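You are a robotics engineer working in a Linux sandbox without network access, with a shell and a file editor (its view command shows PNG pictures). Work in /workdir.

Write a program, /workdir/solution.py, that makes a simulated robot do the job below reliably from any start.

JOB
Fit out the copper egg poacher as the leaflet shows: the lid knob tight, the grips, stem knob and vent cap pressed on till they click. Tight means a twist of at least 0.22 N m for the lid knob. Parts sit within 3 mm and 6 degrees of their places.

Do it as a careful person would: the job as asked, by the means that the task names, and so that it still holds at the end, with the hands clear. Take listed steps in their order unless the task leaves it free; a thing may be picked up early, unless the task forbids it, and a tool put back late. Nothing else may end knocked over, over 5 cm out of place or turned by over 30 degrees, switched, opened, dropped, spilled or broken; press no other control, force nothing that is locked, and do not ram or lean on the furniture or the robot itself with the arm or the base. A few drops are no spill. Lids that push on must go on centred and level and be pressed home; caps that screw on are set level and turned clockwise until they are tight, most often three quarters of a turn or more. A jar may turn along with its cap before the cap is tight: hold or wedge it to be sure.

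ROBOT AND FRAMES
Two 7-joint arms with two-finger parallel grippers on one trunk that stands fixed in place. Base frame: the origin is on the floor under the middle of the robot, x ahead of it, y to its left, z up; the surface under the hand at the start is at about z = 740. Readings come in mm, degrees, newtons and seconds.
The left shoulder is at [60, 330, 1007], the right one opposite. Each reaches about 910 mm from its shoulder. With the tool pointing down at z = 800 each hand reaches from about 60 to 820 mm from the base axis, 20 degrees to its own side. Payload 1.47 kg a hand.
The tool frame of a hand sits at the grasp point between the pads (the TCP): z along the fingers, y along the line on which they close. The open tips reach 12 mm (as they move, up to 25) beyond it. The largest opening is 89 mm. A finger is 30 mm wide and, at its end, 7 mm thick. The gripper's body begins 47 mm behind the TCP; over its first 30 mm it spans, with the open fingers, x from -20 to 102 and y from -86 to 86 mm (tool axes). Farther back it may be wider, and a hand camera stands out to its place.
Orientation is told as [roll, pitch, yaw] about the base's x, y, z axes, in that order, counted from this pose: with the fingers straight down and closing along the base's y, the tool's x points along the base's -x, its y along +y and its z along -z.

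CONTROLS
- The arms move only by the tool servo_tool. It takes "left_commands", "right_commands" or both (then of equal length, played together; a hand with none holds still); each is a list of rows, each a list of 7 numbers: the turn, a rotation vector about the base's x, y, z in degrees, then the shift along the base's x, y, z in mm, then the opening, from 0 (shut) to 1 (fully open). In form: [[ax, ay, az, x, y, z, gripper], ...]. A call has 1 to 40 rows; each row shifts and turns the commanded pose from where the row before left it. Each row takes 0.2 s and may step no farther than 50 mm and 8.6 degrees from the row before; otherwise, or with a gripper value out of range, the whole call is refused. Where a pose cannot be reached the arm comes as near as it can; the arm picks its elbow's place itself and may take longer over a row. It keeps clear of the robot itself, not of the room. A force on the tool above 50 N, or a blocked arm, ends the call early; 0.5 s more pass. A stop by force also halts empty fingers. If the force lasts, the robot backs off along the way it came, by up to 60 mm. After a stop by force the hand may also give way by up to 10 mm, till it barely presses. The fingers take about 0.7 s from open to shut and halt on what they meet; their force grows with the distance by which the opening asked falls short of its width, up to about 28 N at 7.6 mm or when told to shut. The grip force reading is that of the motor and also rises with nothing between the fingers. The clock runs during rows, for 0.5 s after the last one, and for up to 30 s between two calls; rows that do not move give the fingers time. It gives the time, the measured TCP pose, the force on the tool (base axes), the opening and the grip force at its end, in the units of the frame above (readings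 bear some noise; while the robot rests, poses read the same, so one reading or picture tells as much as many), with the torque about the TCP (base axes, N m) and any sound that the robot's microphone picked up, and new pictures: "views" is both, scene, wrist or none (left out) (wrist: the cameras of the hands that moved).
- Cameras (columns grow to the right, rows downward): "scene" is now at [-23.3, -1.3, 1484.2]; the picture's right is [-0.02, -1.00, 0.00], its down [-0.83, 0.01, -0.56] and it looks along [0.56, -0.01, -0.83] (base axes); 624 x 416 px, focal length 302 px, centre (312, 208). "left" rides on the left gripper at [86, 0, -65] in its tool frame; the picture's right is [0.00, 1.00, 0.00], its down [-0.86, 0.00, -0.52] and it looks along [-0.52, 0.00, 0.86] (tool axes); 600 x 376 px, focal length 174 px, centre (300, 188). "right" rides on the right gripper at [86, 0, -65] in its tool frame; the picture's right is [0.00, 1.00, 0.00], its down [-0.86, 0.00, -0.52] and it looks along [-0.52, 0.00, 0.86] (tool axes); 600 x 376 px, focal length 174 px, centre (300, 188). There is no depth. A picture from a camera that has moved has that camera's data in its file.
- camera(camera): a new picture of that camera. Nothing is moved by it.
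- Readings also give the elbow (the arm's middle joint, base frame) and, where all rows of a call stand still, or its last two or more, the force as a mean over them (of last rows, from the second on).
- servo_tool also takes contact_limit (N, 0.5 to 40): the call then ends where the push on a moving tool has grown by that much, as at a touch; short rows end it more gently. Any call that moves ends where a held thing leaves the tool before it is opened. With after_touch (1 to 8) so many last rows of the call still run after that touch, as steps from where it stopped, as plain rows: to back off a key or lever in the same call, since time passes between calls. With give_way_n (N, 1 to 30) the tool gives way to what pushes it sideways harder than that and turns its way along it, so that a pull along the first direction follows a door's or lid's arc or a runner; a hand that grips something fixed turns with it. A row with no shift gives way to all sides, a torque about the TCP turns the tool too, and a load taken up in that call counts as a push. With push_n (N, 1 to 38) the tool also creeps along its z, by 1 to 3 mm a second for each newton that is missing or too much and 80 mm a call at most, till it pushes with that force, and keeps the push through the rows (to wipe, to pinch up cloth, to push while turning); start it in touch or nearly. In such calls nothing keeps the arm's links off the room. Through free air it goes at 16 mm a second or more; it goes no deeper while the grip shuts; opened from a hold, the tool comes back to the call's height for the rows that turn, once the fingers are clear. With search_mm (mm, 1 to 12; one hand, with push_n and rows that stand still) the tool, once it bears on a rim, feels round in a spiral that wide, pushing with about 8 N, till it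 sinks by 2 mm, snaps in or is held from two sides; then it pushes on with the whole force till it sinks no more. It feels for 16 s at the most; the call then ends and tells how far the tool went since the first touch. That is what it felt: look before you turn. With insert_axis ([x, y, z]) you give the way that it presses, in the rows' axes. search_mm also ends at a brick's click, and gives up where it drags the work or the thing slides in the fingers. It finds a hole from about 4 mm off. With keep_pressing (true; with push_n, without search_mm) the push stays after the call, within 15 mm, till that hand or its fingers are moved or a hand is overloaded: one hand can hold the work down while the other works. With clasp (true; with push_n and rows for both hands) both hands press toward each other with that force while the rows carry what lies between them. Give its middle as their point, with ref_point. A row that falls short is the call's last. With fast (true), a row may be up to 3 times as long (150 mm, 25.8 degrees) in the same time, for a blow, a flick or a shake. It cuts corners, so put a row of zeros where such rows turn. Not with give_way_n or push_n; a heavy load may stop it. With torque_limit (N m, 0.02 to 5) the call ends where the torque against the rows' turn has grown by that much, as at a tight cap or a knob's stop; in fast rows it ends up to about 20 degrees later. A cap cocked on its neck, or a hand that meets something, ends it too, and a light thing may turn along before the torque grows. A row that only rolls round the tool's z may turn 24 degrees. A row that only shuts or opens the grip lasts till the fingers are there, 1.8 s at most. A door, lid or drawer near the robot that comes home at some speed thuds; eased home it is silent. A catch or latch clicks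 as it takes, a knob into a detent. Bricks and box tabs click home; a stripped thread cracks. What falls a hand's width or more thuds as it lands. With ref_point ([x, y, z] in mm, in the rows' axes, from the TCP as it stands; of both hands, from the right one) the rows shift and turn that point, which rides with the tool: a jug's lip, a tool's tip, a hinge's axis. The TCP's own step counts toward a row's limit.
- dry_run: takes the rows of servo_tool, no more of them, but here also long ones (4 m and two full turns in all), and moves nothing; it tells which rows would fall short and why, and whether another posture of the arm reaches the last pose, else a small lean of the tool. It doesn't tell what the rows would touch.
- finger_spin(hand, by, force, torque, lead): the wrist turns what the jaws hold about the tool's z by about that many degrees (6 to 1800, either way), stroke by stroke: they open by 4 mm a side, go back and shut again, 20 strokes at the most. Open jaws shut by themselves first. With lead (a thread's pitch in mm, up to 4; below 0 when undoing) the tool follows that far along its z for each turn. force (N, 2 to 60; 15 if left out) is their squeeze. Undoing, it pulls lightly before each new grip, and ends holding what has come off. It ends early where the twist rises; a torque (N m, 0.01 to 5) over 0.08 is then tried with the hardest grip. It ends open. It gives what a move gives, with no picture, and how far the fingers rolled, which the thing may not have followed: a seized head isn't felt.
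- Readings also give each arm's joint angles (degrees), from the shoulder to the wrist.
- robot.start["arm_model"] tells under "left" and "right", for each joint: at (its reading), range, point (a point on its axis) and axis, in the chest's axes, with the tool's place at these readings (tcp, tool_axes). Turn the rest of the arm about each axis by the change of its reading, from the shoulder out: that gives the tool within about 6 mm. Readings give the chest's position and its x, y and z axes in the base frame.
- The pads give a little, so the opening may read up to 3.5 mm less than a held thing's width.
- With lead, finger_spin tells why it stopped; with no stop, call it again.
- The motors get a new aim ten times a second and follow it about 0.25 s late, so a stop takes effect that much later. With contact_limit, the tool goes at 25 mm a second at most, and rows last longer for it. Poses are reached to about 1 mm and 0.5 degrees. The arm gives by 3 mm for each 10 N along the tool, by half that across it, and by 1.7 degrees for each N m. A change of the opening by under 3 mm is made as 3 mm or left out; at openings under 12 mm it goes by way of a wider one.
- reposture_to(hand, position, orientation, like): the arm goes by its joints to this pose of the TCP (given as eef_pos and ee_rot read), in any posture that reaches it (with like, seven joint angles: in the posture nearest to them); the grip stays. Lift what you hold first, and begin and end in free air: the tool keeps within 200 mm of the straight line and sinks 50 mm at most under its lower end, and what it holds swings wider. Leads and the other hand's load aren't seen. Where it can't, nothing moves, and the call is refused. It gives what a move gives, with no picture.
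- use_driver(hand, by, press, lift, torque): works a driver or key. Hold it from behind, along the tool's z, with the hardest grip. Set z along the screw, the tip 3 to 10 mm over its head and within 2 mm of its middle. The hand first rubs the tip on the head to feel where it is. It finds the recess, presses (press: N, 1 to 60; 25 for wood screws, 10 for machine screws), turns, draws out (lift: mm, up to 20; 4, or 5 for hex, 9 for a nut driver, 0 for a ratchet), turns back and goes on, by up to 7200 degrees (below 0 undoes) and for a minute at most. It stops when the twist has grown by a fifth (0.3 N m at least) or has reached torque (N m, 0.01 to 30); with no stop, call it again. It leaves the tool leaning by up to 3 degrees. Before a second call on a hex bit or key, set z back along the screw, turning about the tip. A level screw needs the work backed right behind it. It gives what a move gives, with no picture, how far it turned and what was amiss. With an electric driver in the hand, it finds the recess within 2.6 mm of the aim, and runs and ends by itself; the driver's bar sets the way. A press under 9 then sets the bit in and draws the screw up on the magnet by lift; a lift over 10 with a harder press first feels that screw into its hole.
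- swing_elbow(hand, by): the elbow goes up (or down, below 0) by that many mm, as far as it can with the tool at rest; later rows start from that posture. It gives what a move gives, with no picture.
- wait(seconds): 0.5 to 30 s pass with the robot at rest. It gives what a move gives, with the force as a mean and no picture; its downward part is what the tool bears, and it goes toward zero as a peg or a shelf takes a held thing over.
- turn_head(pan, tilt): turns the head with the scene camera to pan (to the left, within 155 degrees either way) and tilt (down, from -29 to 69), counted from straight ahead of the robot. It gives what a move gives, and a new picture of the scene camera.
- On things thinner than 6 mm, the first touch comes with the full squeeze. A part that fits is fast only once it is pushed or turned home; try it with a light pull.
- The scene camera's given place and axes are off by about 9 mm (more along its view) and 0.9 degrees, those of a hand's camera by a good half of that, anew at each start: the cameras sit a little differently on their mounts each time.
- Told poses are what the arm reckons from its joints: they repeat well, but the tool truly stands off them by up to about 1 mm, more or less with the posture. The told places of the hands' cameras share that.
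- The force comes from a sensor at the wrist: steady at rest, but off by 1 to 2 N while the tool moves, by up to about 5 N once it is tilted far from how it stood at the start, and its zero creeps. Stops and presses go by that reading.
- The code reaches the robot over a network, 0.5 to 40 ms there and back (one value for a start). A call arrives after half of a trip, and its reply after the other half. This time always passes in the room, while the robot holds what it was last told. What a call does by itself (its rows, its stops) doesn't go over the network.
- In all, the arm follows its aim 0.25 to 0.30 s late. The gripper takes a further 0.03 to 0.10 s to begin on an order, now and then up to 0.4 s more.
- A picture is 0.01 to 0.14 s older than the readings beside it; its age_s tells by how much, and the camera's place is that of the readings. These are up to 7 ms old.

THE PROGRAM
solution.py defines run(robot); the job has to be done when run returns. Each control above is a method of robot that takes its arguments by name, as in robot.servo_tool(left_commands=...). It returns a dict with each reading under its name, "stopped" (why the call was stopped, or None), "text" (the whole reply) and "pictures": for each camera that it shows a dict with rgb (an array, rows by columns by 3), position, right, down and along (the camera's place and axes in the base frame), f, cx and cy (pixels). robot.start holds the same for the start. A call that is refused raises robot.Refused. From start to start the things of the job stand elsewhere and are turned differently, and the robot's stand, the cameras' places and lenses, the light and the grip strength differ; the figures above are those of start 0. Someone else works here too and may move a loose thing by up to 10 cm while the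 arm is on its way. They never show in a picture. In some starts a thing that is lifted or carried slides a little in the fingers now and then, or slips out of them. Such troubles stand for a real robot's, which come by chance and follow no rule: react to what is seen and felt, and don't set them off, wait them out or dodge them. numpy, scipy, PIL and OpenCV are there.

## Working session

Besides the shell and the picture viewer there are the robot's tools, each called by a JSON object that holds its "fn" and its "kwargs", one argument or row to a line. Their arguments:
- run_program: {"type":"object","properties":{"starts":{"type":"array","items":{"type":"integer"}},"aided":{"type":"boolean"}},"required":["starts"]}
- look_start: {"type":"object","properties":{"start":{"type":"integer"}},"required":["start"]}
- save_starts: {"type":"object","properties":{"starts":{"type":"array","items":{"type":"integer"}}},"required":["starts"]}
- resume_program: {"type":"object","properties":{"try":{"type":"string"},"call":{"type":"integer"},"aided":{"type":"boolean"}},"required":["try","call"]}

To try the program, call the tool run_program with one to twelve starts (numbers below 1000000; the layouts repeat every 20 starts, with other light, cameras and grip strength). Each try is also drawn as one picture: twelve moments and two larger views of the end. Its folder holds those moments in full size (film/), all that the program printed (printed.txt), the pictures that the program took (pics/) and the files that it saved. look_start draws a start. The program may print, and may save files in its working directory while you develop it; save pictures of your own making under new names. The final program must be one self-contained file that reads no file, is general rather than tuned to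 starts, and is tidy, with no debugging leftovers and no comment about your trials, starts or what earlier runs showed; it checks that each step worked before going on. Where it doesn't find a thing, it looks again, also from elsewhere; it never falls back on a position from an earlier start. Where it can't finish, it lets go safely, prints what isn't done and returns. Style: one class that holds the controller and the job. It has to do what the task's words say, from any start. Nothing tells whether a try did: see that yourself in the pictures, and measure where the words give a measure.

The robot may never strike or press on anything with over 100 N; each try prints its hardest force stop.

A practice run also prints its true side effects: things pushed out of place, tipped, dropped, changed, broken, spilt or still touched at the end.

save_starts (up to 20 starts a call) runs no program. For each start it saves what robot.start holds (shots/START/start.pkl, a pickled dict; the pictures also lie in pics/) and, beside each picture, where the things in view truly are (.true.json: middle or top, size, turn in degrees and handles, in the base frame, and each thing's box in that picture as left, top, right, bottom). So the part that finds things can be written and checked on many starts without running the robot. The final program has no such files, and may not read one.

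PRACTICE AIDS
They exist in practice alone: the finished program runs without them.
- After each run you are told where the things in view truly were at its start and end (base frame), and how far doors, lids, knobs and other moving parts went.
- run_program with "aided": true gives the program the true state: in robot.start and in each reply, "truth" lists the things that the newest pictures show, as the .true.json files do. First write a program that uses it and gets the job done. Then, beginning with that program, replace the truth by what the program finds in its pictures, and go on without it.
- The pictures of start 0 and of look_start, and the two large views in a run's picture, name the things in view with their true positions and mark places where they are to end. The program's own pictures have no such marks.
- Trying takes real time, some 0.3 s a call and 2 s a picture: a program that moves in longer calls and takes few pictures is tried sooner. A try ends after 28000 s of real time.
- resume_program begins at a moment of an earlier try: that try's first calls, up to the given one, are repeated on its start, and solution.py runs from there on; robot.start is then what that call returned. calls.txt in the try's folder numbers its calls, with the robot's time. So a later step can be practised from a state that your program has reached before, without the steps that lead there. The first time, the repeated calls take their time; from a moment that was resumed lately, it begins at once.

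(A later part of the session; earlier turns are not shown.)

```bash
cd /workdir && cat src/30_survey.py
```

```text
    # ----------------------------------------------------------------- detection

    def on_table(self, points, inset=0.0):
        offset = points[..., :2] - self.table.centre
        return np.all(np.abs(offset @ self.table.axes.T) < self.table.half - inset, -1)

    @staticmethod
    def overlap(thing, place):
        posts = placed(thing.kind.posts[:, :3], thing.pose)
        return bool(np.any(np.hypot(*(posts[:, :2] - place[:2]).T) < thing.kind.posts[:, 3] + 4))

    def spots(self, view, what, level):
        """Places where a patch of a thing's colour and size stands alone against the table."""
        height, *radii = what.spot
        cell = radii[-1] / 7
        reach = np.abs(self.table.axes.T) @ self.table.half + radii[-1]
        low, high = self.table.centre - reach, self.table.centre + reach
        if view.camera in SIDES:
            span = 1.3 * (view.origin[2] - TABLE) + 60
            low, high = np.maximum(low, view.origin[:2] - span), np.minimum(high, view.origin[:2] + span)
        columns, rows = (np.arange(a, max(b, a + 20 * cell), cell) for a, b in zip(low, high))
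        origin, axes = self.lens(view)
        lens = np.array([[view.f, 0, view.centre[0]], [0, view.f, view.centre[1]], [0, 0, 1]])
        plane = np.c_[[cell, 0, 0], [0, cell, 0], np.r_[low, level + height] - origin]
        plan = cv2.warpPerspective(view.colours[what.colour] * view.open, lens @ axes @ plane,
                                   (len(columns), len(rows)), flags=cv2.INTER_LINEAR | cv2.WARP_INVERSE_MAP)
        distance = cell * np.hypot(*np.mgrid[-7:8, -7:8])
        inner, outer = ((distance >= a) & (distance <= b) for a, b in (radii[:2], radii[2:]))
        score = cv2.GaussianBlur(cv2.filter2D(plan, -1, inner / inner.sum() - outer / outer.sum()), (0, 0), 0.7)
        peaks = np.argwhere((score > 0.3) & (score == cv2.dilate(score, np.ones((7, 7), np.uint8))))
        found = []
        for row, column in sorted(peaks.tolist(), key=lambda peak: -score[peak[0], peak[1]]):
            place = np.array([columns[column], rows[row], level, 0.0])
            pixels, seen = self.pixels(view, placed(rings((radii[2], height), (radii[3], height), count=24), place))
            if (self.on_table(place, 5) and seen.mean() > 0.55 and (place[:3] - origin) @ axes[2] > 0
                    and self.sample(view.colours["table"], pixels[seen]).mean() > 0.35):
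                found.append(place)
        return found[:what.count + 5]

    def detect(self, view, kinds=KINDS, known=(), level=TABLE):
        """Sightings of the things that a picture shows, other than the known ones."""
        found = []
        for what in kinds:
            for spot in self.spots(view, what, level):
                if any(self.overlap(other, spot) for other in (*known, *(f for f in found if f.score > 0.75))):
                    continue
                inside = self.project(view, placed(rings((what.spot[2] * 0.8, what.spot[0]), count=24), spot))
                darker, lighter = np.percentile(self.sample(view.colours["light"], inside), [25, 75])
                if what.colour == "black" and darker > -0.35 or what is CUP and lighter < -0.5:
                    continue
                pose, score = self.locate([view], what, spot, lift=True)
                if score > 0.55 and apart(pose, spot) < what.spot[2] + 8 and abs(pose[2] - level) < 30:
                    eye, middle = self.lens(view)[0], pose[:3] + what.spot[0] * UP
                    ray = (middle - eye) / (middle - eye)[2]
                    found.append(Record(kind=what, score=score, view=view, apparent=pose,
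                                        pose=pose + np.r_[ray * (level - pose[2]), 0]))
        return self.sift(sorted(found, key=lambda seen: -seen.score - seen.kind.spot[2] / 400))

    def sift(self, candidates, known=()):
        """Leaves out each thing that would share its room with a known or an earlier one."""
        kept = []
        for thing in candidates:
            if not any(self.overlap(other, thing.pose) or self.overlap(thing, other.pose) for other in (*known, *kept)):
                kept.append(thing)
        return kept

    def gather(self, sightings, known=()):
        """Makes things of the sightings that agree, the best attested first."""
        things = []
        for seen in sorted(sightings, key=lambda seen: -seen.score):
            same = [thing for thing in things if thing.kind is seen.kind and apart(thing.pose, seen.pose) < 36]
            if not same:
                same = [Record(kind=seen.kind, pose=seen.pose.copy(), base=None, sightings=[],
                               shapes=seen.kind.body + seen.kind.marks)]
                things += same
            thing = min(same, key=lambda thing: apart(thing.pose, seen.pose))
            thing.sightings.append(seen)
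            thing.pose[:2] = np.mean([seen.pose[:2] for seen in thing.sightings], 0)
        things.sort(key=lambda thing: -sum((seen.score - 0.4) ** 2 for seen in thing.sightings))
        return self.sift(things, known)

    def find_table(self, view):
        """The table's top, as the rectangle round the largest patch of its colour."""
        patch = cv2.morphologyEx(((view.colours["table"] > 0.5) & (view.colours["light"] > -0.6)).astype(np.uint8),
                                 cv2.MORPH_OPEN, np.ones((7, 7), np.uint8))
        contour = max(cv2.findContours(patch, cv2.RETR_EXTERNAL, cv2.CHAIN_APPROX_SIMPLE)[0], key=cv2.contourArea)
        origin, axes = self.lens(view)
        rays = np.c_[(contour[:, 0] - view.centre) / view.f, np.ones(len(contour))] @ axes
        corners = origin + rays * (TABLE - origin[2]) / np.minimum(rays[:, 2:], -0.1)
        centre, size, angle = cv2.minAreaRect(corners[:, :2].astype(np.float32))
        self.table = Record(centre=np.array(centre), half=np.array(size) / 2,
                            axes=np.array([heading(angle)[:2], heading(angle + 90)[:2]]))

    def find_leaflet(self, view):
        """The middle of the leaflet's foot, and the way that it leans."""
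        back = LEAFLET.top * math.tan(LEAFLET.lean)
        half = LEAFLET.width / 2
        sheet = np.array([(0, -half, 0), (0, half, 0), (back, half, LEAFLET.top), (back, -half, LEAFLET.top)])
        shares = np.linspace(0, 1, 10, endpoint=False)[:, None, None]
        border = (sheet + shares * (np.roll(sheet, -1, 0) - sheet)).reshape(-1, 3) - sheet.mean(0)
        white = cv2.GaussianBlur(view.colours["white"], (0, 0), 2)
        feet = box(range(350, 1150, 14), range(-500, 500, 16), [TABLE])
        feet = feet[self.on_table(feet)]
        tries = []
        for yaw in range(-40, 41, 5):
            inner, outer = (self.project(view, feet[:, None] + placed(sheet.mean(0) + scale * border, [0, 0, 0, yaw]))
                            for scale in (0.92, 1.1))
            score = (self.sample(white, inner) - self.sample(white, outer)).mean(1)
            tries.append((score.max(), yaw, score.argmax()))
        score, yaw, foot = max(tries)
        if score > 0.3:
            self.leaflet, _ = self.fit([view], [outline("white", sheet)], np.r_[feet[foot], yaw], (6, 4, 2))

    def calibrate(self, camera, things, things_move):
        """Finds how a camera sits on its mount, from the things that its pictures show."""
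        places = np.array([thing.pose * [1, 1, 1, 0] for thing in things])
        sightings = [(k, thing.kind.body or thing.kind.marks, seen)
                     for k, thing in enumerate(things) for seen in thing.sightings]
        poses = [seen.apparent for _, _, seen in sightings]

        def moved(change):
            shifts = things_move * np.pad(change[6:].reshape(-1, 2), ((0, 0), (0, 2)))
            return [places[k] + shifts[k] + [0, 0, 0, seen.apparent[3]] for k, _, seen in sightings], shifts

        for scale in (2.0, 0.6, 0.3, 0.3):
            matches = [self.match(seen.view, shapes, pose, 1.5 if scale > 1 else 2.5)
                       for (_, shapes, seen), pose in zip(sightings, poses)]
            change, left = best_change(
                lambda change: np.concatenate([self.misfit(match, pose, change[:6])
                                               for match, pose in zip(matches, moved(change)[0])]),
                [0.1] * 3 + [1.0] * 3 + [0.02] * 2 * len(things), scale)
            poses, shifts = moved(change)
            self.mounts[camera], places = self.mounts[camera] + change[:6], places + shifts
        return np.median(np.abs(left))

    # ---------------------------------------------------------------- the layout

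    def loose(self, what=None):
        """The parts that lie about."""
        return [thing for thing in self.things if thing.base is None and thing.kind is not PAN
                and (what is None or thing.kind is what)]

    def fitted(self, what):
        return [thing for thing in self.things if thing.kind is what and (thing.base is not None or what is PAN)]

    def assembly(self):
        return without(self.things, *self.loose())

    def anchor(self):
        """What shows best where the poacher stands: its lid once that is on, else the pan."""
        return next(iter(self.fitted(LID) + self.fitted(PAN)), None)

    def relocate(self, thing, pose):
        """Notes a thing's new pose; what is fitted to it goes along."""
        thing.pose = pose
        for other in self.things:
            if other.base is thing:
                self.relocate(other, within(pose, other.local))

    def relocate_poacher(self, pose):
        """Notes the anchor's new pose for the whole poacher."""
        anchor, pan = self.anchor(), self.fitted(PAN)[0]
        if anchor is pan:
            pose = np.r_[pose[:3], pan.pose[3] + wrap(pose[3] - pan.pose[3], 180)]
        self.relocate(pan, within(pose, relative(anchor.pose, pan.pose)))

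    def in_sight(self, views, thing):
        """The views that show a thing from near by."""
        points = placed(rings((thing.kind.spot[2], thing.kind.spot[0]), count=12), thing.pose)
        return [view for view in views if self.pixels(view, points)[1].mean() > 0.7
                and apart(view.origin, thing.pose) < 1.2 * (view.origin[2] - TABLE) + 40]

    def review(self, views):
        """Brings the layout up to date with some pictures; gives the things that aren't where they were."""
        anchor = self.anchor()
        missed, confirmed = [], []
        for thing in self.loose() + [anchor] * (anchor is not None):
            showing = self.in_sight(views, thing)
            if showing:
                pose, score = self.fit(showing, thing.shapes, thing.pose)
                (confirmed if score > 0.45 else missed).append(thing)
                if score > 0.45 and len(showing) > 1 and thing is not anchor:
                    thing.pose = pose
        if not without([anchor], *missed):
            level = anchor.pose[2]
            for new in self.gather([seen for view in views for seen in self.detect(view, [anchor.kind], level=level)]):
                pose, score = self.locate([seen.view for seen in new.sightings], anchor.kind, new.pose)
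                if score > 0.5:
                    self.relocate_poacher(pose)
                    break
        known = without(self.things, *without(missed, anchor))
        for new in self.gather([seen for view in views for seen in self.detect(view, known=known)], known):
            new.pose, score = self.locate([seen.view for seen in new.sightings], new.kind, new.pose)
            if score < (0.5 if len(new.sightings) > 1 else 0.7):
                continue
            if sum(thing.kind is new.kind for thing in self.things) == new.kind.count:
                doubtful = without(self.loose(new.kind), *confirmed)
                if not doubtful or len(new.sightings) == 1 and len(without(doubtful, *missed)) == len(doubtful):
                    continue
                gone = min(doubtful, key=lambda thing: apart(thing.pose, new.pose) + 200 * len(without([thing], *missed)))
                self.things = without(self.things, gone)
            new.sightings = []
            self.things.append(new)
            confirmed.append(new)
        return missed

    def tour(self, hand, middle):
        """Pictures of a hand's half of the table and of its middle, from all sides."""
        side, shoulder, views = SIDES[hand], self.arms[hand].point[0], []
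        for offset, height, turns in (((-70, 290 * side), 1000, (-135, -45, 45, 135)), ((-30, 0), 930, (120, 0, -120))):
            azimuth = bearing(middle + offset - shoulder[:2])
            place = shoulder + np.clip(apart(middle + offset, shoulder), 300, 640) * heading(azimuth)
            for turn in turns:
                self.travel(hand, np.r_[place[:2], height], azimuth + 180 + side * turn)
                views.append(self.snap(hand))
        return views

    def survey(self):
        """Looks over the whole table with all cameras, and calibrates those that aren't yet."""
        for hand in SIDES:
            self.park(hand)
        scene = self.snap("scene")
        self.find_table(scene)
        self.find_leaflet(scene)
        sightings = self.detect(scene)
        middle = next((seen.pose[:2] for seen in sightings if seen.kind is PAN), self.table.centre - [80, 0])
        for hand in SIDES:
            self.set_opening(hand, FULL_OPEN)
            views = self.tour(hand, middle)
            self.park(hand)
            if not self.mounts[hand].any():
                things = self.gather([seen for view in views for seen in self.detect(view) if seen.score > 0.65])
                things = [thing for thing in things if len(thing.sightings) > 1]
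                if not things:
                    raise RuntimeError(f"the {hand} hand's camera shows nothing of the poacher")
                self.calibrate(hand, things, things_move=True)
            self.things = without(self.things, *without(self.review(views), self.anchor()))
        if not self.mounts["scene"].any():
            for thing in self.things:
                thing.sightings = [seen for seen in sightings if seen.kind is thing.kind and seen.score > 0.65
                                   and apart(seen.pose, thing.pose) < 50][:1]
            self.calibrate("scene", [thing for thing in self.things if thing.sightings], things_move=False)
            self.find_table(scene)
            self.find_leaflet(scene)

    def stands(self, hand, target, last_yaw):
        """Sets of poses from which a hand's camera looks at a point from near by, the nearest sets first."""
        shoulder = self.arms[hand].point[0]
        for aside, above in itertools.product((0, 40, 80), range(75, 200, 20)):
            stands = []
            for turn in range(0, 360, 30):
                yaw, reach = last_yaw + turn, apart(target, shoulder)
                reach = np.clip(reach + np.clip((NEAREST + FARTHEST) / 2 - reach, -aside, aside), NEAREST, FARTHEST)
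                place = np.r_[(shoulder + reach * heading(bearing(target - shoulder)))[:2], target[2] + above]
                ray = (target - place + 86 * heading(yaw)) / (above + 65)
                joints = self.posture(hand, place, yaw, roll_limit=170)
                if (joints is not None and -0.05 < ray @ heading(yaw) < 0.8 and abs(ray @ heading(yaw + 90)) < 0.8
                        and self.clearance(hand, joints) > 14):
                    stands.append(Record(place=place, yaw=yaw, ray=ray, roll=joints[6], detour=abs(wrap(turn)),
                                         cost=above / 400 + aside / 150))
            yield stands
            if len(stands) > 8:
                return

    def look(self, hand, target, last_yaw=0.0, count=2):
        """Pictures of a point from sides as far apart as can be."""
        def merit(chosen):
            spread = min(np.linalg.norm(a.ray - b.ray) for a, b in itertools.combinations(chosen, 2))
            return spread - chosen[0].cost - min(stand.detour for stand in chosen) / 600

        choices = [chosen for stands in self.stands(hand, target, last_yaw)
                   for chosen in itertools.combinations(stands, min(count, max(len(stands), 2)))]
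        if not choices:
            raise RuntimeError(f"the {hand} hand can't get a look at {np.round(target)}")
        chosen = sorted(max(choices, key=merit), key=lambda stand: stand.roll)
        views = []
        for stand in chosen[::1 if chosen[0].detour > chosen[-1].detour else -1]:
            self.travel(hand, stand.place, stand.yaw)
            views.append(self.snap(hand))
        return views
```

```bash
cd /workdir && cat src/40_plan.py src/50_work.py
```

```text
    # ------------------------------------------------------------------ planning

    def within_reach(self, hand, points):
        distance = np.linalg.norm(np.asarray(points)[..., :2] - self.arms[hand].point[0][:2], axis=-1)
        return (distance > NEAREST) & (distance < FARTHEST)

    def grasp(self, hand, thing, hold, yaw, pitch=0.0, pose=None):
        """A way to take hold of a thing, or None if the hand can't get there."""
        pose = thing.pose if pose is None else pose
        width, tips = hold.width, hold.tips
        lean = abs(math.sin(math.radians(pitch)))
        pad = [-7 * np.sign(pitch), 0, fingertip(width)]
        place = placed(hold.point, pose) + 8 * lean * UP - tool_axes(yaw, pitch) @ pad
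        over = place + (thing.kind.posts[:, 2].max() - tips + 12 + 15 * lean) * UP
        joints = self.posture(hand, place, yaw, pitch)
        if joints is None or self.posture(hand, over, yaw, pitch) is None:
            return None
        if (place + tool_axes(yaw, pitch) @ [102, 0, -47])[2] < TABLE + 15:
            return None
        skip = [thing] + (self.assembly() if thing.base is not None else [])
        for opening in (width + 14, width + 7):
            gap = self.clearance(hand, joints, opening, skip)
            if gap > 3:
                return Record(hand=hand, thing=thing, width=width, yaw=yaw, pitch=pitch, place=place,
                              over=over, opening=opening, hold=hold, roll=joints[6],
                              cost=-min(gap, 20) - opening + width + abs(pitch) + abs(joints[6]) / 60
                              + apart(place, self.arms[hand].point[0]) / 50)
        return None

    def grasps(self, hand, thing, holds, pitches=(0.0,), pose=None):
        """All ways for a hand to take hold of a thing, the best first."""
        pose = thing.pose if pose is None else pose
        if apart(pose, self.arms[hand].point[0]) > 900:
            return []
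        found = [self.grasp(hand, thing, hold, yaw, pitch, pose) for hold in holds for pitch in pitches
                 for yaw in (range(0, 360, 30) if hold.turn is None else pose[3] + hold.turn + np.array([0, 180]))]
        return sorted((grasp for grasp in found if grasp is not None), key=lambda grasp: grasp.cost)

    def open_places(self, task):
        """The places of a step that are still empty, in the frame of their base."""
        if task.kind is LID:
            pan = self.fitted(PAN)[0].pose
            return [max(task.places, key=lambda place: heading(pan[3] + place[3]) @ [-1, -1, 0])]
        return [place for place in task.places if all(apart(place, part.local) > 20 for part in self.fitted(task.kind))]

    def settings(self, hand, task, place, turn):
        """The ways to fit a part that is held with this turn against the hand."""
        base = self.fitted(task.base)[0]
        goal, width = within(base.pose, place), task.holds[0].width
        seat = placed(task.holds[0].point, goal) + fingertip(width) * UP
        skip = [thing for thing in self.assembly() if task.kind is not VENT_CAP or thing.kind is not LID_KNOB]
        options = []
        for yaw in goal[3] - turn + np.arange(0, 360, task.kind.period or 30):
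            joints = self.posture(hand, seat, yaw)
            if joints is not None and self.posture(hand, seat + (task.entry + 14) * UP, yaw) is not None:
                gap = self.clearance(hand, joints, width + 8, skip)
                if gap > 3:
                    options.append(Record(place=place, yaw=yaw, roll=joints[6],
                                          cost=abs(joints[6]) / 60 - min(gap, 20)
                                          + apart(seat, self.arms[hand].point[0]) / 50))
        return options

    def plan(self, task, things, hands=SIDES, pose=None):
        """The best way to take one of these parts straight to a place, or None."""
        plans, known = [], {}
        for thing in things:
            for hand in hands:
                for grasp in self.grasps(hand, thing, task.holds[:1], pose=pose):
                    turn = ((thing.pose if pose is None else pose)[3] - grasp.yaw) * (task.kind.period > 0)
                    if (hand, turn) not in known:
                        known[hand, turn] = [option for place in self.open_places(task)
                                             for option in self.settings(hand, task, place, turn)]
                    plans += [Record(grasp=grasp, place=option.place, yaw=option.yaw,
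                                     cost=grasp.cost + option.cost + abs(option.roll - grasp.roll) / 12)
                              for option in known[hand, turn]]
        return min(plans, key=lambda plan: plan.cost, default=None)

    def free_spots(self, thing, near, keep_out=None):
        """Places on the table with room for a part and for the fingers, the nearest first."""
        radius = thing.kind.spot[3]
        spots = box(range(200, 760, 15), range(-520, 521, 15), [TABLE])
        spots = spots[self.on_table(spots, radius + 25)]
        gaps = self.room(spots, [thing]) - radius
        if keep_out is not None:
            reserved = np.linalg.norm(spots[:, None, :2] - keep_out[:, :2], axis=2) - keep_out[:, 3]
            gaps = np.minimum(gaps, reserved.min(1) - radius)
        cost = np.linalg.norm(spots[:, :2] - near[:2], axis=1) - 6 * np.minimum(gaps, 45)
        return spots[gaps > 6][np.argsort(cost[gaps > 6])]

    def landing(self, grasp, turn, near, keep_out=None, onward=True):
        """A free spot to set down a part held in this way, from where it can be fitted."""
        thing, task = grasp.thing, STEP_OF[grasp.thing.kind.name]
        spots = self.free_spots(thing, near, keep_out)
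        handy = self.within_reach(grasp.hand, spots)
        if onward:
            goals = [within(self.fitted(task.base)[0].pose, place) for place in self.open_places(task)]
            handy &= np.any([self.within_reach(hand, spots) & self.within_reach(hand, goals).any() for hand in SIDES], 0)
        tried = []
        for spot in spots[handy]:
            if len(tried) == 12:
                break
            if any(apart(spot, other) < 40 for other in tried):
                continue
            tried.append(spot)
            for yaw in grasp.yaw + np.array([0, 45, -45, 90, -90, 135, -135, 180]):
                pose = np.r_[spot, yaw + turn]
                there = self.grasp(grasp.hand, thing, grasp.hold, yaw, grasp.pitch, pose)
                if there is not None and (not onward or self.plan(task, [thing], pose=pose) is not None):
                    there.pose = pose
                    return there
        return None

    def plan_shift(self, things, hands=SIDES, keep_out=None):
        """A way to shift one of these parts to a better spot: a grasp and a landing, or None."""
        for pitches in ((0,), (-12, 12), (-24, 24), (-34, 34)):
            grasps = [grasp for thing in things for hand in hands
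                      for grasp in self.grasps(hand, thing, STEP_OF[thing.kind.name].holds, pitches)]
            for grasp in sorted(grasps, key=lambda grasp: grasp.cost)[:4]:
                pose = grasp.thing.pose
                landing = self.landing(grasp, pose[3] - grasp.yaw, pose, keep_out, onward=keep_out is None)
                if landing is not None:
                    return grasp, landing
        return None

    def handy(self, pan):
        """Whether both hands reach the middle of a pan that stands there, and one or the other all of it."""
        places = placed([(LUG, 0, 0), (-LUG, 0, 0), (VENT, 0, 0), (-VENT, 0, 0), *HOLES], pan)
        return (all(self.within_reach(hand, pan) for hand in SIDES)
                and np.any([self.within_reach(hand, places) for hand in SIDES], 0).all())

    def plan_slide(self):
        """The easiest way to slide the pan within reach by a lug, with the parts that are in its way."""
        pan, options = self.fitted(PAN)[0], []
        loose = self.loose()
        for change in np.c_[box(range(-260, 161, 20), range(-200, 201, 20), [0]).repeat(5, 0),
                            np.tile([0, 45, -45, 90, -90], 22 * 21)]:
            goal = pan.pose + change
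            if not (all(self.handy(goal + [dx, 0, 0, 0]) for dx in (-15, 15)) and self.on_table(goal, 140)):
                continue
            poses = pan.pose + np.linspace(0, 1, 9)[:, None] * change
            swept = np.vstack([np.c_[placed(PAN.posts[:, :3], pose), PAN.posts[:, 3]] for pose in poses])
            if (self.room(swept[:, :3] * [1, 1, 0] + (TABLE + 50) * UP, self.things) - swept[:, 3]).min() < 0:
                continue
            in_way = [thing for thing in loose if (np.linalg.norm(swept[:, :2] - thing.pose[:2], axis=1)
                                                   - swept[:, 3]).min() < thing.kind.spot[3] + 6]
            options.append(Record(poses=poses, swept=swept, in_way=in_way,
                                  cost=math.hypot(*change[:2]) + abs(change[3]) / 2 + 120 * len(in_way)))
        for option in sorted(options, key=lambda option: option.cost)[:40]:
            for hand in SIDES:
                for lug in STEP_OF[GRIP.name].places:
                    gripped = all(apart(lug, place) > 1 for place in self.open_places(STEP_OF[GRIP.name]))
                    width, tips = (56.2, LUG_TOP + 2) if gripped else (47.0, LUG_TOP - 10)
                    for turn in (0, 180):
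                        local = np.array([lug[0] * 1.03, 0, tips + fingertip(width), turn])
                        path = [within(pose, local) for pose in option.poses]
                        postures = [self.posture(hand, pose[:3], pose[3]) for pose in path]
                        if (all(joints is not None for joints in postures)
                                and np.ptp([joints[6] for joints in postures]) < 160
                                and all(self.clearance(hand, joints, width + 14, self.assembly() + option.in_way) > 4
                                        for joints in postures)):
                            return Record(hand=hand, width=width, local=local, **vars(option))
        return None

    # ---------------------------------------------------------- taking and leaving

    def examine(self, grasp):
        """Measures a part from close by, just before it is taken."""
        hand, thing = grasp.hand, grasp.thing
        self.make_way_for(hand)
        self.set_opening(hand, grasp.opening)
        views = self.look(hand, top_of(thing), grasp.yaw)
        before = thing.pose
        pose, score = self.locate(views, thing.kind, before, align=True)
        if score > 0.5:
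            thing.pose = pose
        self.review(views)
        if score <= 0.5:
            self.things = without(self.things, thing)
        if score <= 0.5 or apart(pose, before) > 12:
            raise RuntimeError(f"the {thing.kind.name} isn't where it was")
        thing.pose = pose

    def close_on(self, hand, name, width, place, over, yaw, pitch=0.0):
        """Lowers the open fingers round something and shuts them."""
        opening = self.opening[hand]
        self.travel(hand, over, yaw, pitch)
        if not self.feel_to(hand, place):
            self.set_opening(hand, 0.0)
            if abs(self.width(hand) - width) < 3:
                return
            self.set_opening(hand, opening)
        self.servo(hand, (over[2] - self.tcp(hand)[2]) * UP)
        raise RuntimeError(f"the {hand} hand missed the {name}")

    def take(self, grasp):
        """Grips a part, and notes how it sits in the fingers."""
        hand, thing = grasp.hand, grasp.thing
        self.set_opening(hand, grasp.opening)
        self.close_on(hand, thing.kind.name, grasp.width, grasp.place, grasp.over, grasp.yaw, grasp.pitch)
        axes = tool_axes(grasp.yaw, grasp.pitch)
        offset = (thing.pose[:3] - self.tcp(hand)) @ axes * [1, 0, 1]
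        turn = thing.pose[3] - self.yaw(hand)
        if thing.kind is GRIP:
            turn -= wrap(turn, 90)
        posts, frame = thing.kind.posts, [0, 0, 0, grasp.yaw + turn]
        hull = np.vstack([rings((radius, 0), (radius, top), at=(x, y), count=24) for x, y, top, radius in posts])
        load = Record(thing=thing, grasp=grasp, width=self.width(hand), offset=offset, turn=turn, clicked=False,
                      outline=offset + placed(hull, frame) @ axes,
                      discs=np.c_[offset + placed(posts[:, :3] * [1, 1, 0], frame) @ axes, posts[:, 3]])
        self.held[hand], thing.base = load, None

    def let_go(self, hand, pose, spread=12.0):
        """Takes the push off a part, opens the fingers and draws them clear of it."""
        load = self.held[hand]
        self.held[hand] = None
        load.thing.pose = pose
        self.opening[hand] = load.width + spread
        self.servo(hand, 0.25 * self.push(hand) * (self.push(hand) > 5) * UP, rest=3)
        tops = [thing.pose[2] + thing.kind.posts[:, 2].max() for thing in self.things if apart(thing.pose, pose) < 100]
        self.servo(hand, (max(tops) + 40 - self.tcp(hand)[2]) * UP)

    def set_down(self, landing):
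        hand = landing.hand
        place = landing.pose[:3] - tool_axes(landing.yaw, landing.pitch) @ self.held[hand].offset
        self.carry(hand, place + 12 * UP, landing.yaw, landing.pitch)
        self.feel_to(hand, place - 1.5 * UP)
        self.let_go(hand, landing.pose, landing.opening - landing.width)

    def shift(self, things, keep_out=None):
        """Moves one of these parts to a spot where it is easier to take, or out of the way."""
        plan = self.plan_shift(things, keep_out=keep_out)
        if plan is not None:
            self.examine(plan[0])
            plan = self.plan_shift([plan[0].thing], [plan[0].hand], keep_out)
        if plan is None:
            raise RuntimeError(f"no hand can get hold of the {things[0].kind.name}")
        self.take(plan[0])
        self.set_down(plan[1])

    # --------------------------------------------------------------- the poacher

    def sight_poacher(self, views):
        """Measures where the poacher stands; tells whether it is about where it was."""
        anchor = self.anchor()
        pose, score = self.fit(views, anchor.shapes, anchor.pose, (7, 3, 1.5, 1.5), align=True)
        if score > 0.4:
            self.relocate_poacher(pose)
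        return score > 0.4

    def find_poacher(self, hand=None, yaw=None, at=None):
        """Looks at the poacher with an empty hand, and for it if it has moved; gives the pictures."""
        hand = hand or min(SIDES, key=lambda hand: apart(self.anchor().pose, self.arms[hand].point[0]))
        self.make_way_for(hand)
        for wider in (False, False, True, False):
            top = top_of(self.anchor())
            views = self.look(hand, top if at is None else np.r_[at[:2], top[2]],
                              self.fitted(PAN)[0].pose[3] + 90 if yaw is None else yaw)
            found = self.sight_poacher(views)
            self.review(views)
            if found:
                return views
            yaw = at = None
            if wider:
                self.survey()
        raise RuntimeError("the poacher isn't where it was")

    def bring_pan_near(self):
        """Slides the pan by a lug if the hands can't work on it where it stands."""
        for _ in range(8):
            plan = None if self.handy(self.fitted(PAN)[0].pose) else self.plan_slide()
            if plan is None:
                return
            if plan.in_way:
                self.shift(plan.in_way, keep_out=plan.swept)
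                continue
            hand, pan = plan.hand, self.fitted(PAN)[0]
            self.set_opening(hand, plan.width + 14)
            self.find_poacher(hand)
            if apart(pan.pose, plan.poses[0]) > 6:
                continue
            start = within(pan.pose, plan.local)
            self.close_on(hand, "pan", plan.width, start[:3], start[:3] + 40 * UP, start[3])
            path = [within(pose + pan.pose - plan.poses[0], plan.local) for pose in plan.poses]
            for move in np.diff(path, axis=0):
                if self.servo(hand, move[:3], move[3], stride=5, contact_limit=20):
                    break
            self.relocate(pan, within(np.r_[self.tcp(hand)[:2], start[2], self.yaw(hand)],
                                      relative(plan.local, np.zeros(4))))
            self.set_opening(hand, plan.width + 14)
            self.servo(hand, 45 * UP)
            self.find_poacher(hand)

    # ------------------------------------------------------------------- fitting

    def lower_in(self, hand, task, plan):
        """Brings a part to its place and lowers it in; where it lands on an edge, it feels round for the way."""
        load, anchor = self.held[hand], self.anchor()
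        goal = within(self.fitted(task.base)[0].pose, plan.place)
        yaw = plan.yaw + (wrap(goal[3] - load.turn - plan.yaw, task.kind.period) if task.kind.period else 0)
        seat = goal[:3] - tool_axes(yaw) @ load.offset
        self.carry(hand, seat + (task.entry + 10) * UP, yaw)
        pose, score = self.fit([self.snap(hand)], anchor.shapes, anchor.pose, (5, 2, 1.5))
        if score < 0.2 or apart(within(pose, relative(anchor.pose, goal)), goal) > 4:
            raise RuntimeError("the poacher isn't where it was")
        for searches_left in (2, 1, 0):
            self.feel_to(hand, np.r_[self.aim[hand][:2] if searches_left < 2 else seat[:2], seat[2] + task.rest - 2.5])
            if searches_left and self.tcp(hand)[2] > seat[2] + task.rest + 3.5:
                self.servo(hand, rest=2, push_n=8, search_mm=3)
            if self.tcp(hand)[2] < seat[2] + task.rest + 3.5:
                return seat
        raise RuntimeError(f"the {task.kind.name} doesn't go in")

    def press_home(self, hand):
        """Pushes harder and harder until a click is heard."""
        for force in range(11, 30, 3):
            self.servo(hand, rest=3, push_n=force)
            if self.held[hand].clicked:
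                return
        raise RuntimeError(f"the {self.held[hand].thing.kind.name} doesn't click")

    def grip_anew(self, hand, place):
        """Opens the fingers on the knob, turns the hand back and shuts them; gives the twist read while open."""
        load = self.held[hand]
        self.held[hand] = None
        self.opening[hand] = load.width + 12
        self.servo(hand, 0.3 * max(self.push(hand), 0) * UP, rest=2)
        self.swing(hand, self.posture(hand, place, bearing(place - self.arms[hand].point[0]) - 25))
        idle = self.twist(hand)
        self.set_opening(hand, 0.0)
        self.held[hand] = load
        return idle

    def tighten(self, hand, idle, push):
        """Turns the knob on in small steps while a push holds the lid still; tells whether it got tight."""
        self.servo(hand, rest=3, push_n=push, keep_pressing=True)
        turned = 0.0
        while self.twist(hand) - idle < TIGHT and turned < 32:
            turn = np.clip(45 * (TIGHT + idle - self.twist(hand)), 1.5, 6)
            self.servo(hand, turn=-turn, rest=1, push_n=push, keep_pressing=True)
            turned += turn
        return self.twist(hand) - idle >= TIGHT

    def screw_home(self, hand, seat):
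        """Turns the knob down its thread stroke by stroke, until it is tight."""
        place, push = np.r_[seat[:2], self.tcp(hand)[2]], 15
        for _ in range(12):
            roll = self.joints(hand)[6]
            stopped = self.servo(hand, turn=-min(310, 160 + SIDES[hand] * roll), push_n=6, torque_limit=0.12)
            place[2] = max(seat[2], place[2] - PITCH * abs(self.joints(hand)[6] - roll) / 360)
            idle = self.grip_anew(hand, place)
            if stopped:
                if self.tighten(hand, idle, push):
                    return
                push = min(push + 3, 24)
                self.grip_anew(hand, place)
        raise RuntimeError("the lid knob doesn't get tight")

    def fit_part(self, task):
        """Takes one part of a step to its place and fixes it there."""
        if not self.loose(task.kind):
            self.survey()
            if not self.loose(task.kind):
                raise RuntimeError(f"no {task.kind.name} is to be seen")
        self.bring_pan_near()
        if self.plan(task, self.loose(task.kind)) is None:
            self.shift(self.loose(task.kind))
        plan, base = self.plan(task, self.loose(task.kind)), self.fitted(task.base)[0]
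        if plan is not None:
            views = self.find_poacher(plan.grasp.hand, plan.yaw, within(base.pose, plan.place))
            if base.kind is RACK:
                self.measure(views, base, lift=False)
            self.examine(plan.grasp)
            plan = self.plan(task, [plan.grasp.thing], [plan.grasp.hand])
        if plan is None:
            raise RuntimeError(f"the {task.kind.name} is hard to get at")
        hand, part = plan.grasp.hand, plan.grasp.thing
        self.take(plan.grasp)
        seat = self.lower_in(hand, task, plan)
        if task.fixing == "press":
            self.press_home(hand)
        elif task.fixing == "screw":
            self.screw_home(hand, seat)
        part.base, part.local, part.shapes = base, plan.place, task.seated
        goal = within(base.pose, plan.place)
        self.let_go(hand, goal, spread=10)
        if task.kind is GRIP:
            base.shapes = PAN.body + [outline("black", placed(GRIP_SHAPE, grip.local)) for grip in self.fitted(GRIP)] + [
                mark for mark in PAN.marks if all(mark.points[0, 0] * grip.local[0] < 0 for grip in self.fitted(GRIP))]
        views = self.find_poacher(hand, plan.yaw, goal)
        self.measure(views, part, lift=True)

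    def measure(self, views, part, lift):
        """Measures how a fitted part sits on its base."""
        pose, score = self.fit(views, part.shapes, part.pose, (4, 2, 1.5), (1, 1, lift, part.kind.period > 0))
        if score > 0.5 and part.kind is RACK:
            part.local = relative(part.base.pose, np.r_[pose[:2], part.pose[2:3], pose[3]])
            self.relocate(part, within(part.base.pose, part.local))
        return pose, score

    # ------------------------------------------------------------------- the job

    def recover(self):
        """Sets down whatever a hand still holds, and looks where the poacher is."""
        for hand, load in self.held.items():
            if load is not None:
                landing = self.landing(load.grasp, load.turn, load.thing.pose, onward=False)
                if landing is None:
                    raise RuntimeError(f"there is no room to set down the {load.thing.kind.name}")
                self.set_down(landing)
        if self.anchor() is not None:
            self.find_poacher()

    def work(self):
        if not self.things:
            self.survey()
        for task in STEPS:
            setbacks, troubled = 0, False
            while len(self.fitted(task.kind)) < task.kind.count:
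                try:
                    if troubled:
                        self.recover()
                    self.fit_part(task)
                    troubled = False
                except (RuntimeError, self.robot.Refused) as trouble:
                    print(f"setback: {trouble}")
                    setbacks, troubled = setbacks + 1, True
                    if setbacks > 4:
                        raise
        for hand in SIDES:
            self.park(hand)


def run(robot):
    PoacherJob(robot).work()
```

```bash
cd /workdir && cat w/dev_log.py w/dev_x.py w/off.py w/mk.sh w/res.sh w/p.sh w/ed.py; ls w; ls; ls runs 2>/dev/null | tail -30
```

```text
import pickle, traceback, time as _time
np.set_printoptions(suppress=True, precision=2, linewidth=200)
_LOG = []
def _strip(x):
    return Record(kind=x.kind.name, pose=x.pose.copy(), fitted=x.base is not None)
def _wrap(name, after):
    f = getattr(PoacherJob, name)
    def g(self, *a, **k):
        r = f(self, *a, **k); after(self, r, *a, **k); return r
    setattr(PoacherJob, name, g)
def _snap(j, v, cam):
    h = j.held.get(cam)
    _LOG.append(dict(cam=cam, f=v.f, axes=v.axes, origin=v.origin, centre=v.centre, mounts=dict(j.mounts), things=[_strip(t) for t in j.things], leaflet=j.leaflet, table=j.table,
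        held=None if h is None else dict(kind=h.thing.kind.name, offset=h.offset, turn=h.turn, outline=h.outline, width=h.width), truth=j.last_truth,
        state={k: x for k, x in j.now.items() if k not in ('pictures', 'arm_model', 'truth')}))
_OUT = open('say.txt', 'w')
def _say(j, *a): print('%5.0f #%d' % (j.now['t'], len(_LOG)), *a, flush=True, file=_OUT)
_print = print
def print(*a, file=None, flush=True):
    _print(*a, file=_OUT, flush=True)
    if file is None: _print(*[str(x)[:300] for x in a])
def _st(j, h): return '%s y%.1f F%s T%.2f w%.1f' % (j.tcp(h), j.yaw(h), np.array(j.now[h + '_wrist_force']), j.twist(h), j.width(h))
_wrap('snap', _snap)
_wrap('survey', lambda j, r: _say(j, 'survey', ' '.join('%s(%.0f,%.0f,%.0f)' % (t.kind.name.split()[0], *t.pose[[0, 1, 3]]) for t in j.things), 'leaflet', j.leaflet))
_wrap('take', lambda j, r, g: _say(j, 'took', g.thing.kind.name, g.hand, g.thing.pose, 'yaw %.0f pitch %.0f' % (g.yaw, g.pitch), 'off', j.held[g.hand].offset, 'w', j.held[g.hand].width))
_wrap('set_down', lambda j, r, l: _say(j, 'set down', l.pose))
_wrap('lower_in', lambda j, r, h, task, plan: _say(j, '  in', j.tcp(h) - r, 'F', np.array(j.now[h + '_wrist_force']), 'j3 %.0f' % j.joints(h)[2]))
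_sv = PoacherJob.servo
def _sv2(j, h, *a, **k):
    if 'search_mm' not in k: return _sv(j, h, *a, **k)
    p = j.tcp(h); r = _sv(j, h, *a, **k); _say(j, '    SEARCH', j.tcp(h) - p, np.array(j.now[h + '_wrist_force']), r, [l[:150] for l in j.now['text'].splitlines() if 'felt' in l or 'sank' in l or 'search' in l]); return r
PoacherJob.servo = _sv2
_wrap('press_home', lambda j, r, h: _say(j, '  pressed', _st(j, h)))
_wrap('screw_home', lambda j, r, h, *a: _say(j, '  screwed', _st(j, h)))
_TN = {'pan': 'copper pan', 'rack': 'cup rack', 'lid': 'copper lid', 'collar': 'brass knob collar'}
def _true(j, thing, near=None):
    c = [t for t in j.last_truth or [] if t['name'] == _TN.get(thing.kind.name, thing.kind.name)]
    t = min(c, key=lambda t: apart(t['centre'], thing.pose if near is None else near), default=None)
    return None if t is None else np.r_[t['centre'][:2], t['foot_top_z'][0], thing.pose[3] + wrap(t['yaw'] - thing.pose[3], thing.kind.period or 1e-6)]
def _rel(j, p):
    a, b = _true(j, p.base), _true(j, p)
    return '' if a is None or b is None else np.round(relative(a, b) - p.local, 1)
_wrap('measure', lambda j, r, v, p, lift: _say(j, '  sits', p.kind.name, np.round(relative(p.base.pose, r[0]) - p.local, 1), '%.2f' % r[1], 'true', _rel(j, p)))
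_wrap('tighten', lambda j, r, h, *a: _say(j, '    tighten', r, a, _st(j, h)))
_fit = PoacherJob.fit
def _fit2(self, *a, **k):
    self.last_fit = _fit(self, *a, **k); return self.last_fit
PoacherJob.fit = _fit2
_sp = PoacherJob.sight_poacher
def _sp2(j, views):
    p = j.anchor().pose.copy()
    try: return _sp(j, views)
    finally: _say(j, '  poacher', j.last_fit[0], 'd', j.last_fit[0] - p, '%.2f' % j.last_fit[1])
PoacherJob.sight_poacher = _sp2
_note = PoacherJob.note
def _note2(j, h, reply, aim=None):
    heard = [l for l in reply['text'].splitlines() if l.startswith('heard') and 'snap' not in l]
    if heard or reply['stopped'] and not any(w in reply['stopped'] for w in ('as much as was asked', 'by as much', 'torque', 'twist')):
        _say(j, '    !', reply['stopped'], heard, reply[h + '_eef_pos'])
    return _note(j, h, reply, aim)
PoacherJob.note = _note2
def _snap2(self, camera):
    o = self.robot.camera(camera=camera); self.last_truth = o.get('truth')
    v = self.develop(camera, o['pictures'][camera]); _snap(self, v, camera)
    return v
PoacherJob.snap = _snap2
import io, base64, zlib
_STATES, _CALLS, _RESUME = {}, [0], None
_FIXED = {('k', i): k for i, k in enumerate(KINDS)}
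class _P(pickle.Pickler):
    def persistent_id(self, o):
        return next((key for key, k in _FIXED.items() if k is o), None) if isinstance(o, Record) else None
class _U(pickle.Unpickler):
    def persistent_load(self, key): return _FIXED[tuple(key)]
def _keep(j):
    for t in j.things: t.sightings = []
    b = io.BytesIO(); _P(b).dump({k: v for k, v in vars(j).items() if k not in ('robot', 'now', 'last_fit', 'last_truth')})
    _STATES[_CALLS[0]] = base64.b64encode(zlib.compress(b.getvalue())).decode()
_fp = PoacherJob.fit_part
def _fp2(j, task):
    _say(j, '==', task.kind.name, 'call', _CALLS[0]); _keep(j); _fp(j, task)
PoacherJob.fit_part = _fp2
_rc = PoacherJob.recover
def _rc2(j, *a):
    _say(j, '== recover call', _CALLS[0], j.fallen and j.fallen.near); _keep(j); _rc(j, *a)
PoacherJob.recover = _rc2
class _Counting:
    def __init__(self, robot): self._r, self.start, self.Refused = robot, robot.start, robot.Refused
    def __getattr__(self, name):
        def call(**k):
            _CALLS[0] += 1
            return getattr(self._r, name)(**k)
        return call
def _run(robot):
    robot = _Counting(robot)
    if _RESUME is None: return PoacherJob(robot).work()
    j = PoacherJob.__new__(PoacherJob); vars(j).update(_U(io.BytesIO(zlib.decompress(base64.b64decode(_RESUME[1])))).load())
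    j.robot, j.now, _CALLS[0] = robot, robot.start, _RESUME[0]
    j.work()
def run(robot):
    t0 = _time.process_time()
    try: _run(robot)
    except Exception: print(traceback.format_exc(limit=-3)[-700:])
    print('cpu %.0f' % (_time.process_time() - t0))
    pickle.dump(_LOG, open('log.pkl', 'wb')); pickle.dump(_STATES, open('states.pkl', 'wb'))

_rng = None
_play = PoacherJob.play
_DROP = [None]
def _play2(j, hand, moves, **o):
    if _DROP[0] is None or j.held[hand] is None or o or np.abs(moves[:, :2]).sum() < 40: return _play(j, hand, moves, **o)
    path = j.aim[hand] + np.cumsum(moves[:, :3], 0); left = np.linalg.norm(path[:, :2] - path[-1, :2], axis=1)
    want = _rng.uniform(*_DROP[0]); k = max(1, int(np.argmin(np.abs(left - want))) - 1); _DROP[0] = None
    w = j.held[hand].width
    rows = [[0., 0., t, x, y, z, 0. if i < k else min(1., (w + 14) / FULL_OPEN)] for i, (x, y, z, t) in enumerate(moves.tolist())][:k + 3]
    j.now = j.robot.servo_tool(**{hand + '_commands': rows}); j.aim[hand] = j.tcp(hand); j.opening[hand] = w + 14
    j.lose(hand)
PoacherJob.play = _play2
def _drop(j, task, span):
    _DROP[0] = span; before = [t.pose for t in j.loose(task.kind)]
    try: j.fit_part(task); return
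    except RuntimeError as e:
        if j.fallen is None: print('other', e); return
    f, j.fallen = j.fallen, None; hand = f.hand
    j.servo(hand, 50 * UP); j.set_opening(hand, FULL_OPEN); first = len(_LOG)
    j.look(hand, np.r_[f.near[:2], 830], count=4)
    c = [t for p in _LOG[first:] for t in p['truth'] if t['name'] == _TN.get(f.kind.name, f.kind.name)
         and all(np.linalg.norm(np.array(t['centre']) - x.pose[:3] - [0, 0, x.kind.posts[:, 2].max() / 2]) > 8 for x in j.things if x.kind is f.kind)]
    t = min(c, key=lambda t: apart(t['centre'], f.near), default=None)
    print('DROP', f.kind.name, first, f.near, t and (t['centre'], t['tilt']))
    _LOG[first]['drop'] = dict(kind=f.kind.name, near=f.near, true=t)
    if t:
        j.things.append(Record(kind=kind('junk', 'red', (0, 0, 1, 2, 3), [(0, 0, t['foot_top_z'][1] - TABLE, max(t['size'][:2]) / 2)]), pose=np.r_[t['centre'][:2], TABLE, 0], base=j.fitted(PAN)[0], local=None, shapes=[]))
        j.things[-1].local = relative(j.fitted(PAN)[0].pose, j.things[-1].pose)
        hand = min(SIDES, key=lambda h: abs(apart(t['centre'], j.arms[h].point[0]) - 465)); j.make_way_for(hand); j.set_opening(hand, FULL_OPEN)
        j.look(hand, np.r_[t['centre'][:2], t['foot_top_z'][1]], count=4)
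def _work(j):
    global _rng
    seed = int(j.tcp('left')[0] * 10) + _SEED; _rng = np.random.default_rng(seed)
    j.survey(); G, R, K, C, L, CO, LK, VC = STEPS
    on, far = (15, 95), (110, 200)
    todo = {'A': [(G, 0), (G, (20, 90)), (R, 0), (K, on), (C, 0), (C, on), (C, far), (C, (40, 130)), (VC, far), (LK, far)],
            'B': [(G, 0), (G, 0), (R, 0), (C, 0), (C, 0), (C, 0), (C, 0), (L, 0), (CO, (5, 80)), (LK, (5, 50)), (VC, (5, 50))],
            'C': [(G, 0), (G, 0), (R, (20, 150))], 'D': [(G, 0), (G, 0), (L, (20, 150))]}[_PLAN(seed)]
    for task, span in todo:
        for _ in range(3):
            try:
                if task.base is not PAN and not j.fitted(task.base): task = Record(**{**vars(task), 'base': PAN, 'places': np.array([[0, 0, 62., 0]])})
                _drop(j, task, span) if span else j.fit_part(task); break
            except (RuntimeError, j.robot.Refused) as e:
                print('setback', e); _DROP[0] = None; j.fallen = None
                try: j.recover()
                except RuntimeError as e: print('recover', e)
PoacherJob.work = _work
_SEED = 0
_PLAN = lambda seed: 'B'
import sys,glob,pickle,time,types,os; sys.path.insert(0,'w')
from show import crop,grid
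from lay import truth
exec(''.join(open(f).read() for f in sorted(glob.glob('src/[0-9]*.py'))))
np.set_printoptions(suppress=True,precision=2,linewidth=200)
NAMES={'copper pan':PAN,'cup rack':RACK,'egg cup':CUP,'copper lid':LID,'brass knob collar':COLLAR,'side grip':GRIP,'stem knob':STEM_KNOB,'lid knob':LID_KNOB,'vent cap':VENT_CAP}
def load(run):
    d=glob.glob('runs/'+run+'*')[0]; L=pickle.load(open(d+'/log.pkl','rb'))
    k=int(d.split('start')[1]); s=pickle.load(open(f'shots/{k%20}/start.pkl','rb'))
    j=PoacherJob(types.SimpleNamespace(start=s)); return j,L,k
def dev(j,p):
    j.now=p['state']; return j.develop(p['cam'],p)
def terr(T,what,pose):
    c=[t for t in T if NAMES.get(t['name']) is what]
    if not c: return np.full(3,99.)
    t=min(c,key=lambda t:apart(t['centre'],pose))
    return np.r_[pose[:2]-t['centre'][:2],wrap(pose[3]-t['yaw'],what.period) if what.period else 0]
def draw(j,v,items,c=None,k=1,w=600,h=376,tag='',rot=True,gain=1.0):
    c=v.centre if c is None else (j.project(v,np.array(c[:3],float)) if len(c)>2 else np.array(c))
    rgb=v.rgb*(0.6+0.4*v.open[...,None])
    im=crop(dict(rgb=rgb.astype(np.uint8),tag=''),c,w,h,k,rot=False,gain=gain)
    for shapes,pose in items:
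        for s in shapes:
            _,px,_=j.trace(v,s,pose,shapes)
            for q in (px-c)*k+[w/2,h/2]:
                if 0<=q[0]<w-1 and 0<=q[1]<h-1: im[int(round(q[1])),int(round(q[0]))]=(0,255,0)
    if rot and v.camera!='scene': im=cv2.rotate(im,cv2.ROTATE_180)
    cv2.putText(im,tag,(3,14),0,0.5,(0,255,255),1); return im
KIND={k.name:k for k in KINDS}
def load2(run):
    d=sorted(glob.glob('runs/'+run+'*'))[-1]; L=pickle.load(open(d+'/log.pkl','rb'))
    k=int(d.split('start')[1]); s=pickle.load(open(f'shots/{k%20}/start.pkl','rb'))
    F=[f for f in sorted(glob.glob(d+'/pics/*.png'),key=lambda f:int(os.path.basename(f).split('_')[0])) if not os.path.basename(f).startswith('000')]
    assert len(F)>=len(L),(len(F),len(L))
    for p,f in zip(L,F): p['file']=f; assert p['cam'] in f
    return PoacherJob(types.SimpleNamespace(start=s)),L
def view(j,p):
    j.now=p['state']; j.mounts=p['mounts']; j.table=p['table']; j.leaflet=p['leaflet']
    j.held={h:None for h in SIDES}
    if p['held']: j.held[p['cam']]=Record(**p['held'])
    pic=dict(rgb=cv2.imread(p['file'])[...,::-1],right=p['axes'][0],down=p['axes'][1],along=p['axes'][2],f=p['f'],position=p['origin'],cx=p['centre'][0]+.5,cy=p['centre'][1]+.5)
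    return j.develop(p['cam'],pic)
def thing(p,name,fitted=None): return [t for t in p['things'] if t.kind==name and fitted in (None,t.fitted)]
def over(j,v,shapes,pose,c=None,k=1.3,w=780,h=490,tag='',win=2,gain=1.0):
    c=v.centre if c is None else j.project(v,np.array(c[:3],float))
    a=draw(j,v,[],c,k,w,h,'',rot=False,gain=gain)
    for s in shapes:
        for q in (j.trace(v,s,pose,shapes)[1]-c)*k+[w/2,h/2]: cv2.circle(a,tuple(int(round(x)) for x in q),1,(0,255,0),-1)
    m=j.match(v,shapes,pose,win); r=j.misfit(m,pose)
    for q,e in zip((m.edges-c)*k+[w/2,h/2],r):
        if abs(e)>0.8: cv2.circle(a,tuple(int(round(x)) for x in q),1,(0,0,255),-1)
    a=cv2.rotate(a,cv2.ROTATE_180); cv2.putText(a,tag,(3,14),0,0.5,(0,255,255),1); return a
def restore(j,p):
    j.now=p['state']; j.mounts=p['mounts']; j.table=p['table']; j.leaflet=p['leaflet']
    j.things=[Record(kind=KIND[t.kind],pose=t.pose,base=(1 if t.fitted else None),local=None) for t in p['things']]
#!/bin/bash
cd /workdir; cat src/[0-9]*.py w/dev_log.py "$@" > solution.py; python3 -m py_compile solution.py && echo built
#!/bin/bash
cd /workdir; d=$(ls -d runs/$1* | tail -1)
python3 -c "
import pickle; s=pickle.load(open('$d/states.pkl','rb')); print('_RESUME =', repr(($2, s[$2])))" > w/_res.py
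shift; shift; w/mk.sh w/_res.py "$@"
#!/bin/bash
d=$(ls -d runs/*_start* | tail -1); [ -n "$1" ] && d=$(ls -d runs/$1* | tail -1)
sed -E 's/; the commanded pose[^[]*//; s/\[\]$//; s/ +/ /g' $d/say.txt | cut -c1-${2:-170}
def sub(fn, a, b, n=1):
    fn = 'src/' + fn; s = open(fn).read(); assert s.count(a) >= 1, (fn, a); open(fn, 'w').write(s.replace(a, b) if n == 0 else s.replace(a, b, n))
def cut(fn, a, b, new):
    fn = 'src/' + fn; s = open(fn).read(); i = s.index(a); k = s.index(b, i + 1) if b else len(s); open(fn, 'w').write(s[:i] + new + s[k:])
H, M, V, S, P, W = '00_head.py', '10_motion.py', '20_vision.py', '30_survey.py', '40_plan.py', '50_work.py'
R.pkl
_res.py
a.png
b.png
ba1.py
ba2.py
base.py
base2.py
dev_collect.py
dev_log.py
dev_truth.py
dev_x.py
ed.py
geo.py
kin.py
lay.py
m0.png
m1.png
m2.png
m3.png
mk.sh
mount4.pkl
mounts.pkl
mounts0.pkl
mounts6.pkl
o1.txt
o2.txt
off.py
ov.py
p.sh
prof
res.sh
shape.py
shelf.pkl
show.py
t.py
t2.py
__pycache__
old
pics
runs
shots
solution.py
src
start0
w
028_start3
029_start0
029_start17
030_start0
030_start17
030_start3
031_start17
032_start16
033_start16
034_start16
035_start0
035_start1
035_start2
035_start3
035_start4
035_start5
035_start6
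035_start7
035_start8
035_start9
036_start3
036_start4
037_start10
037_start11
037_start12
037_start13
038_start14
038_start15
038_start17
038_start18
```

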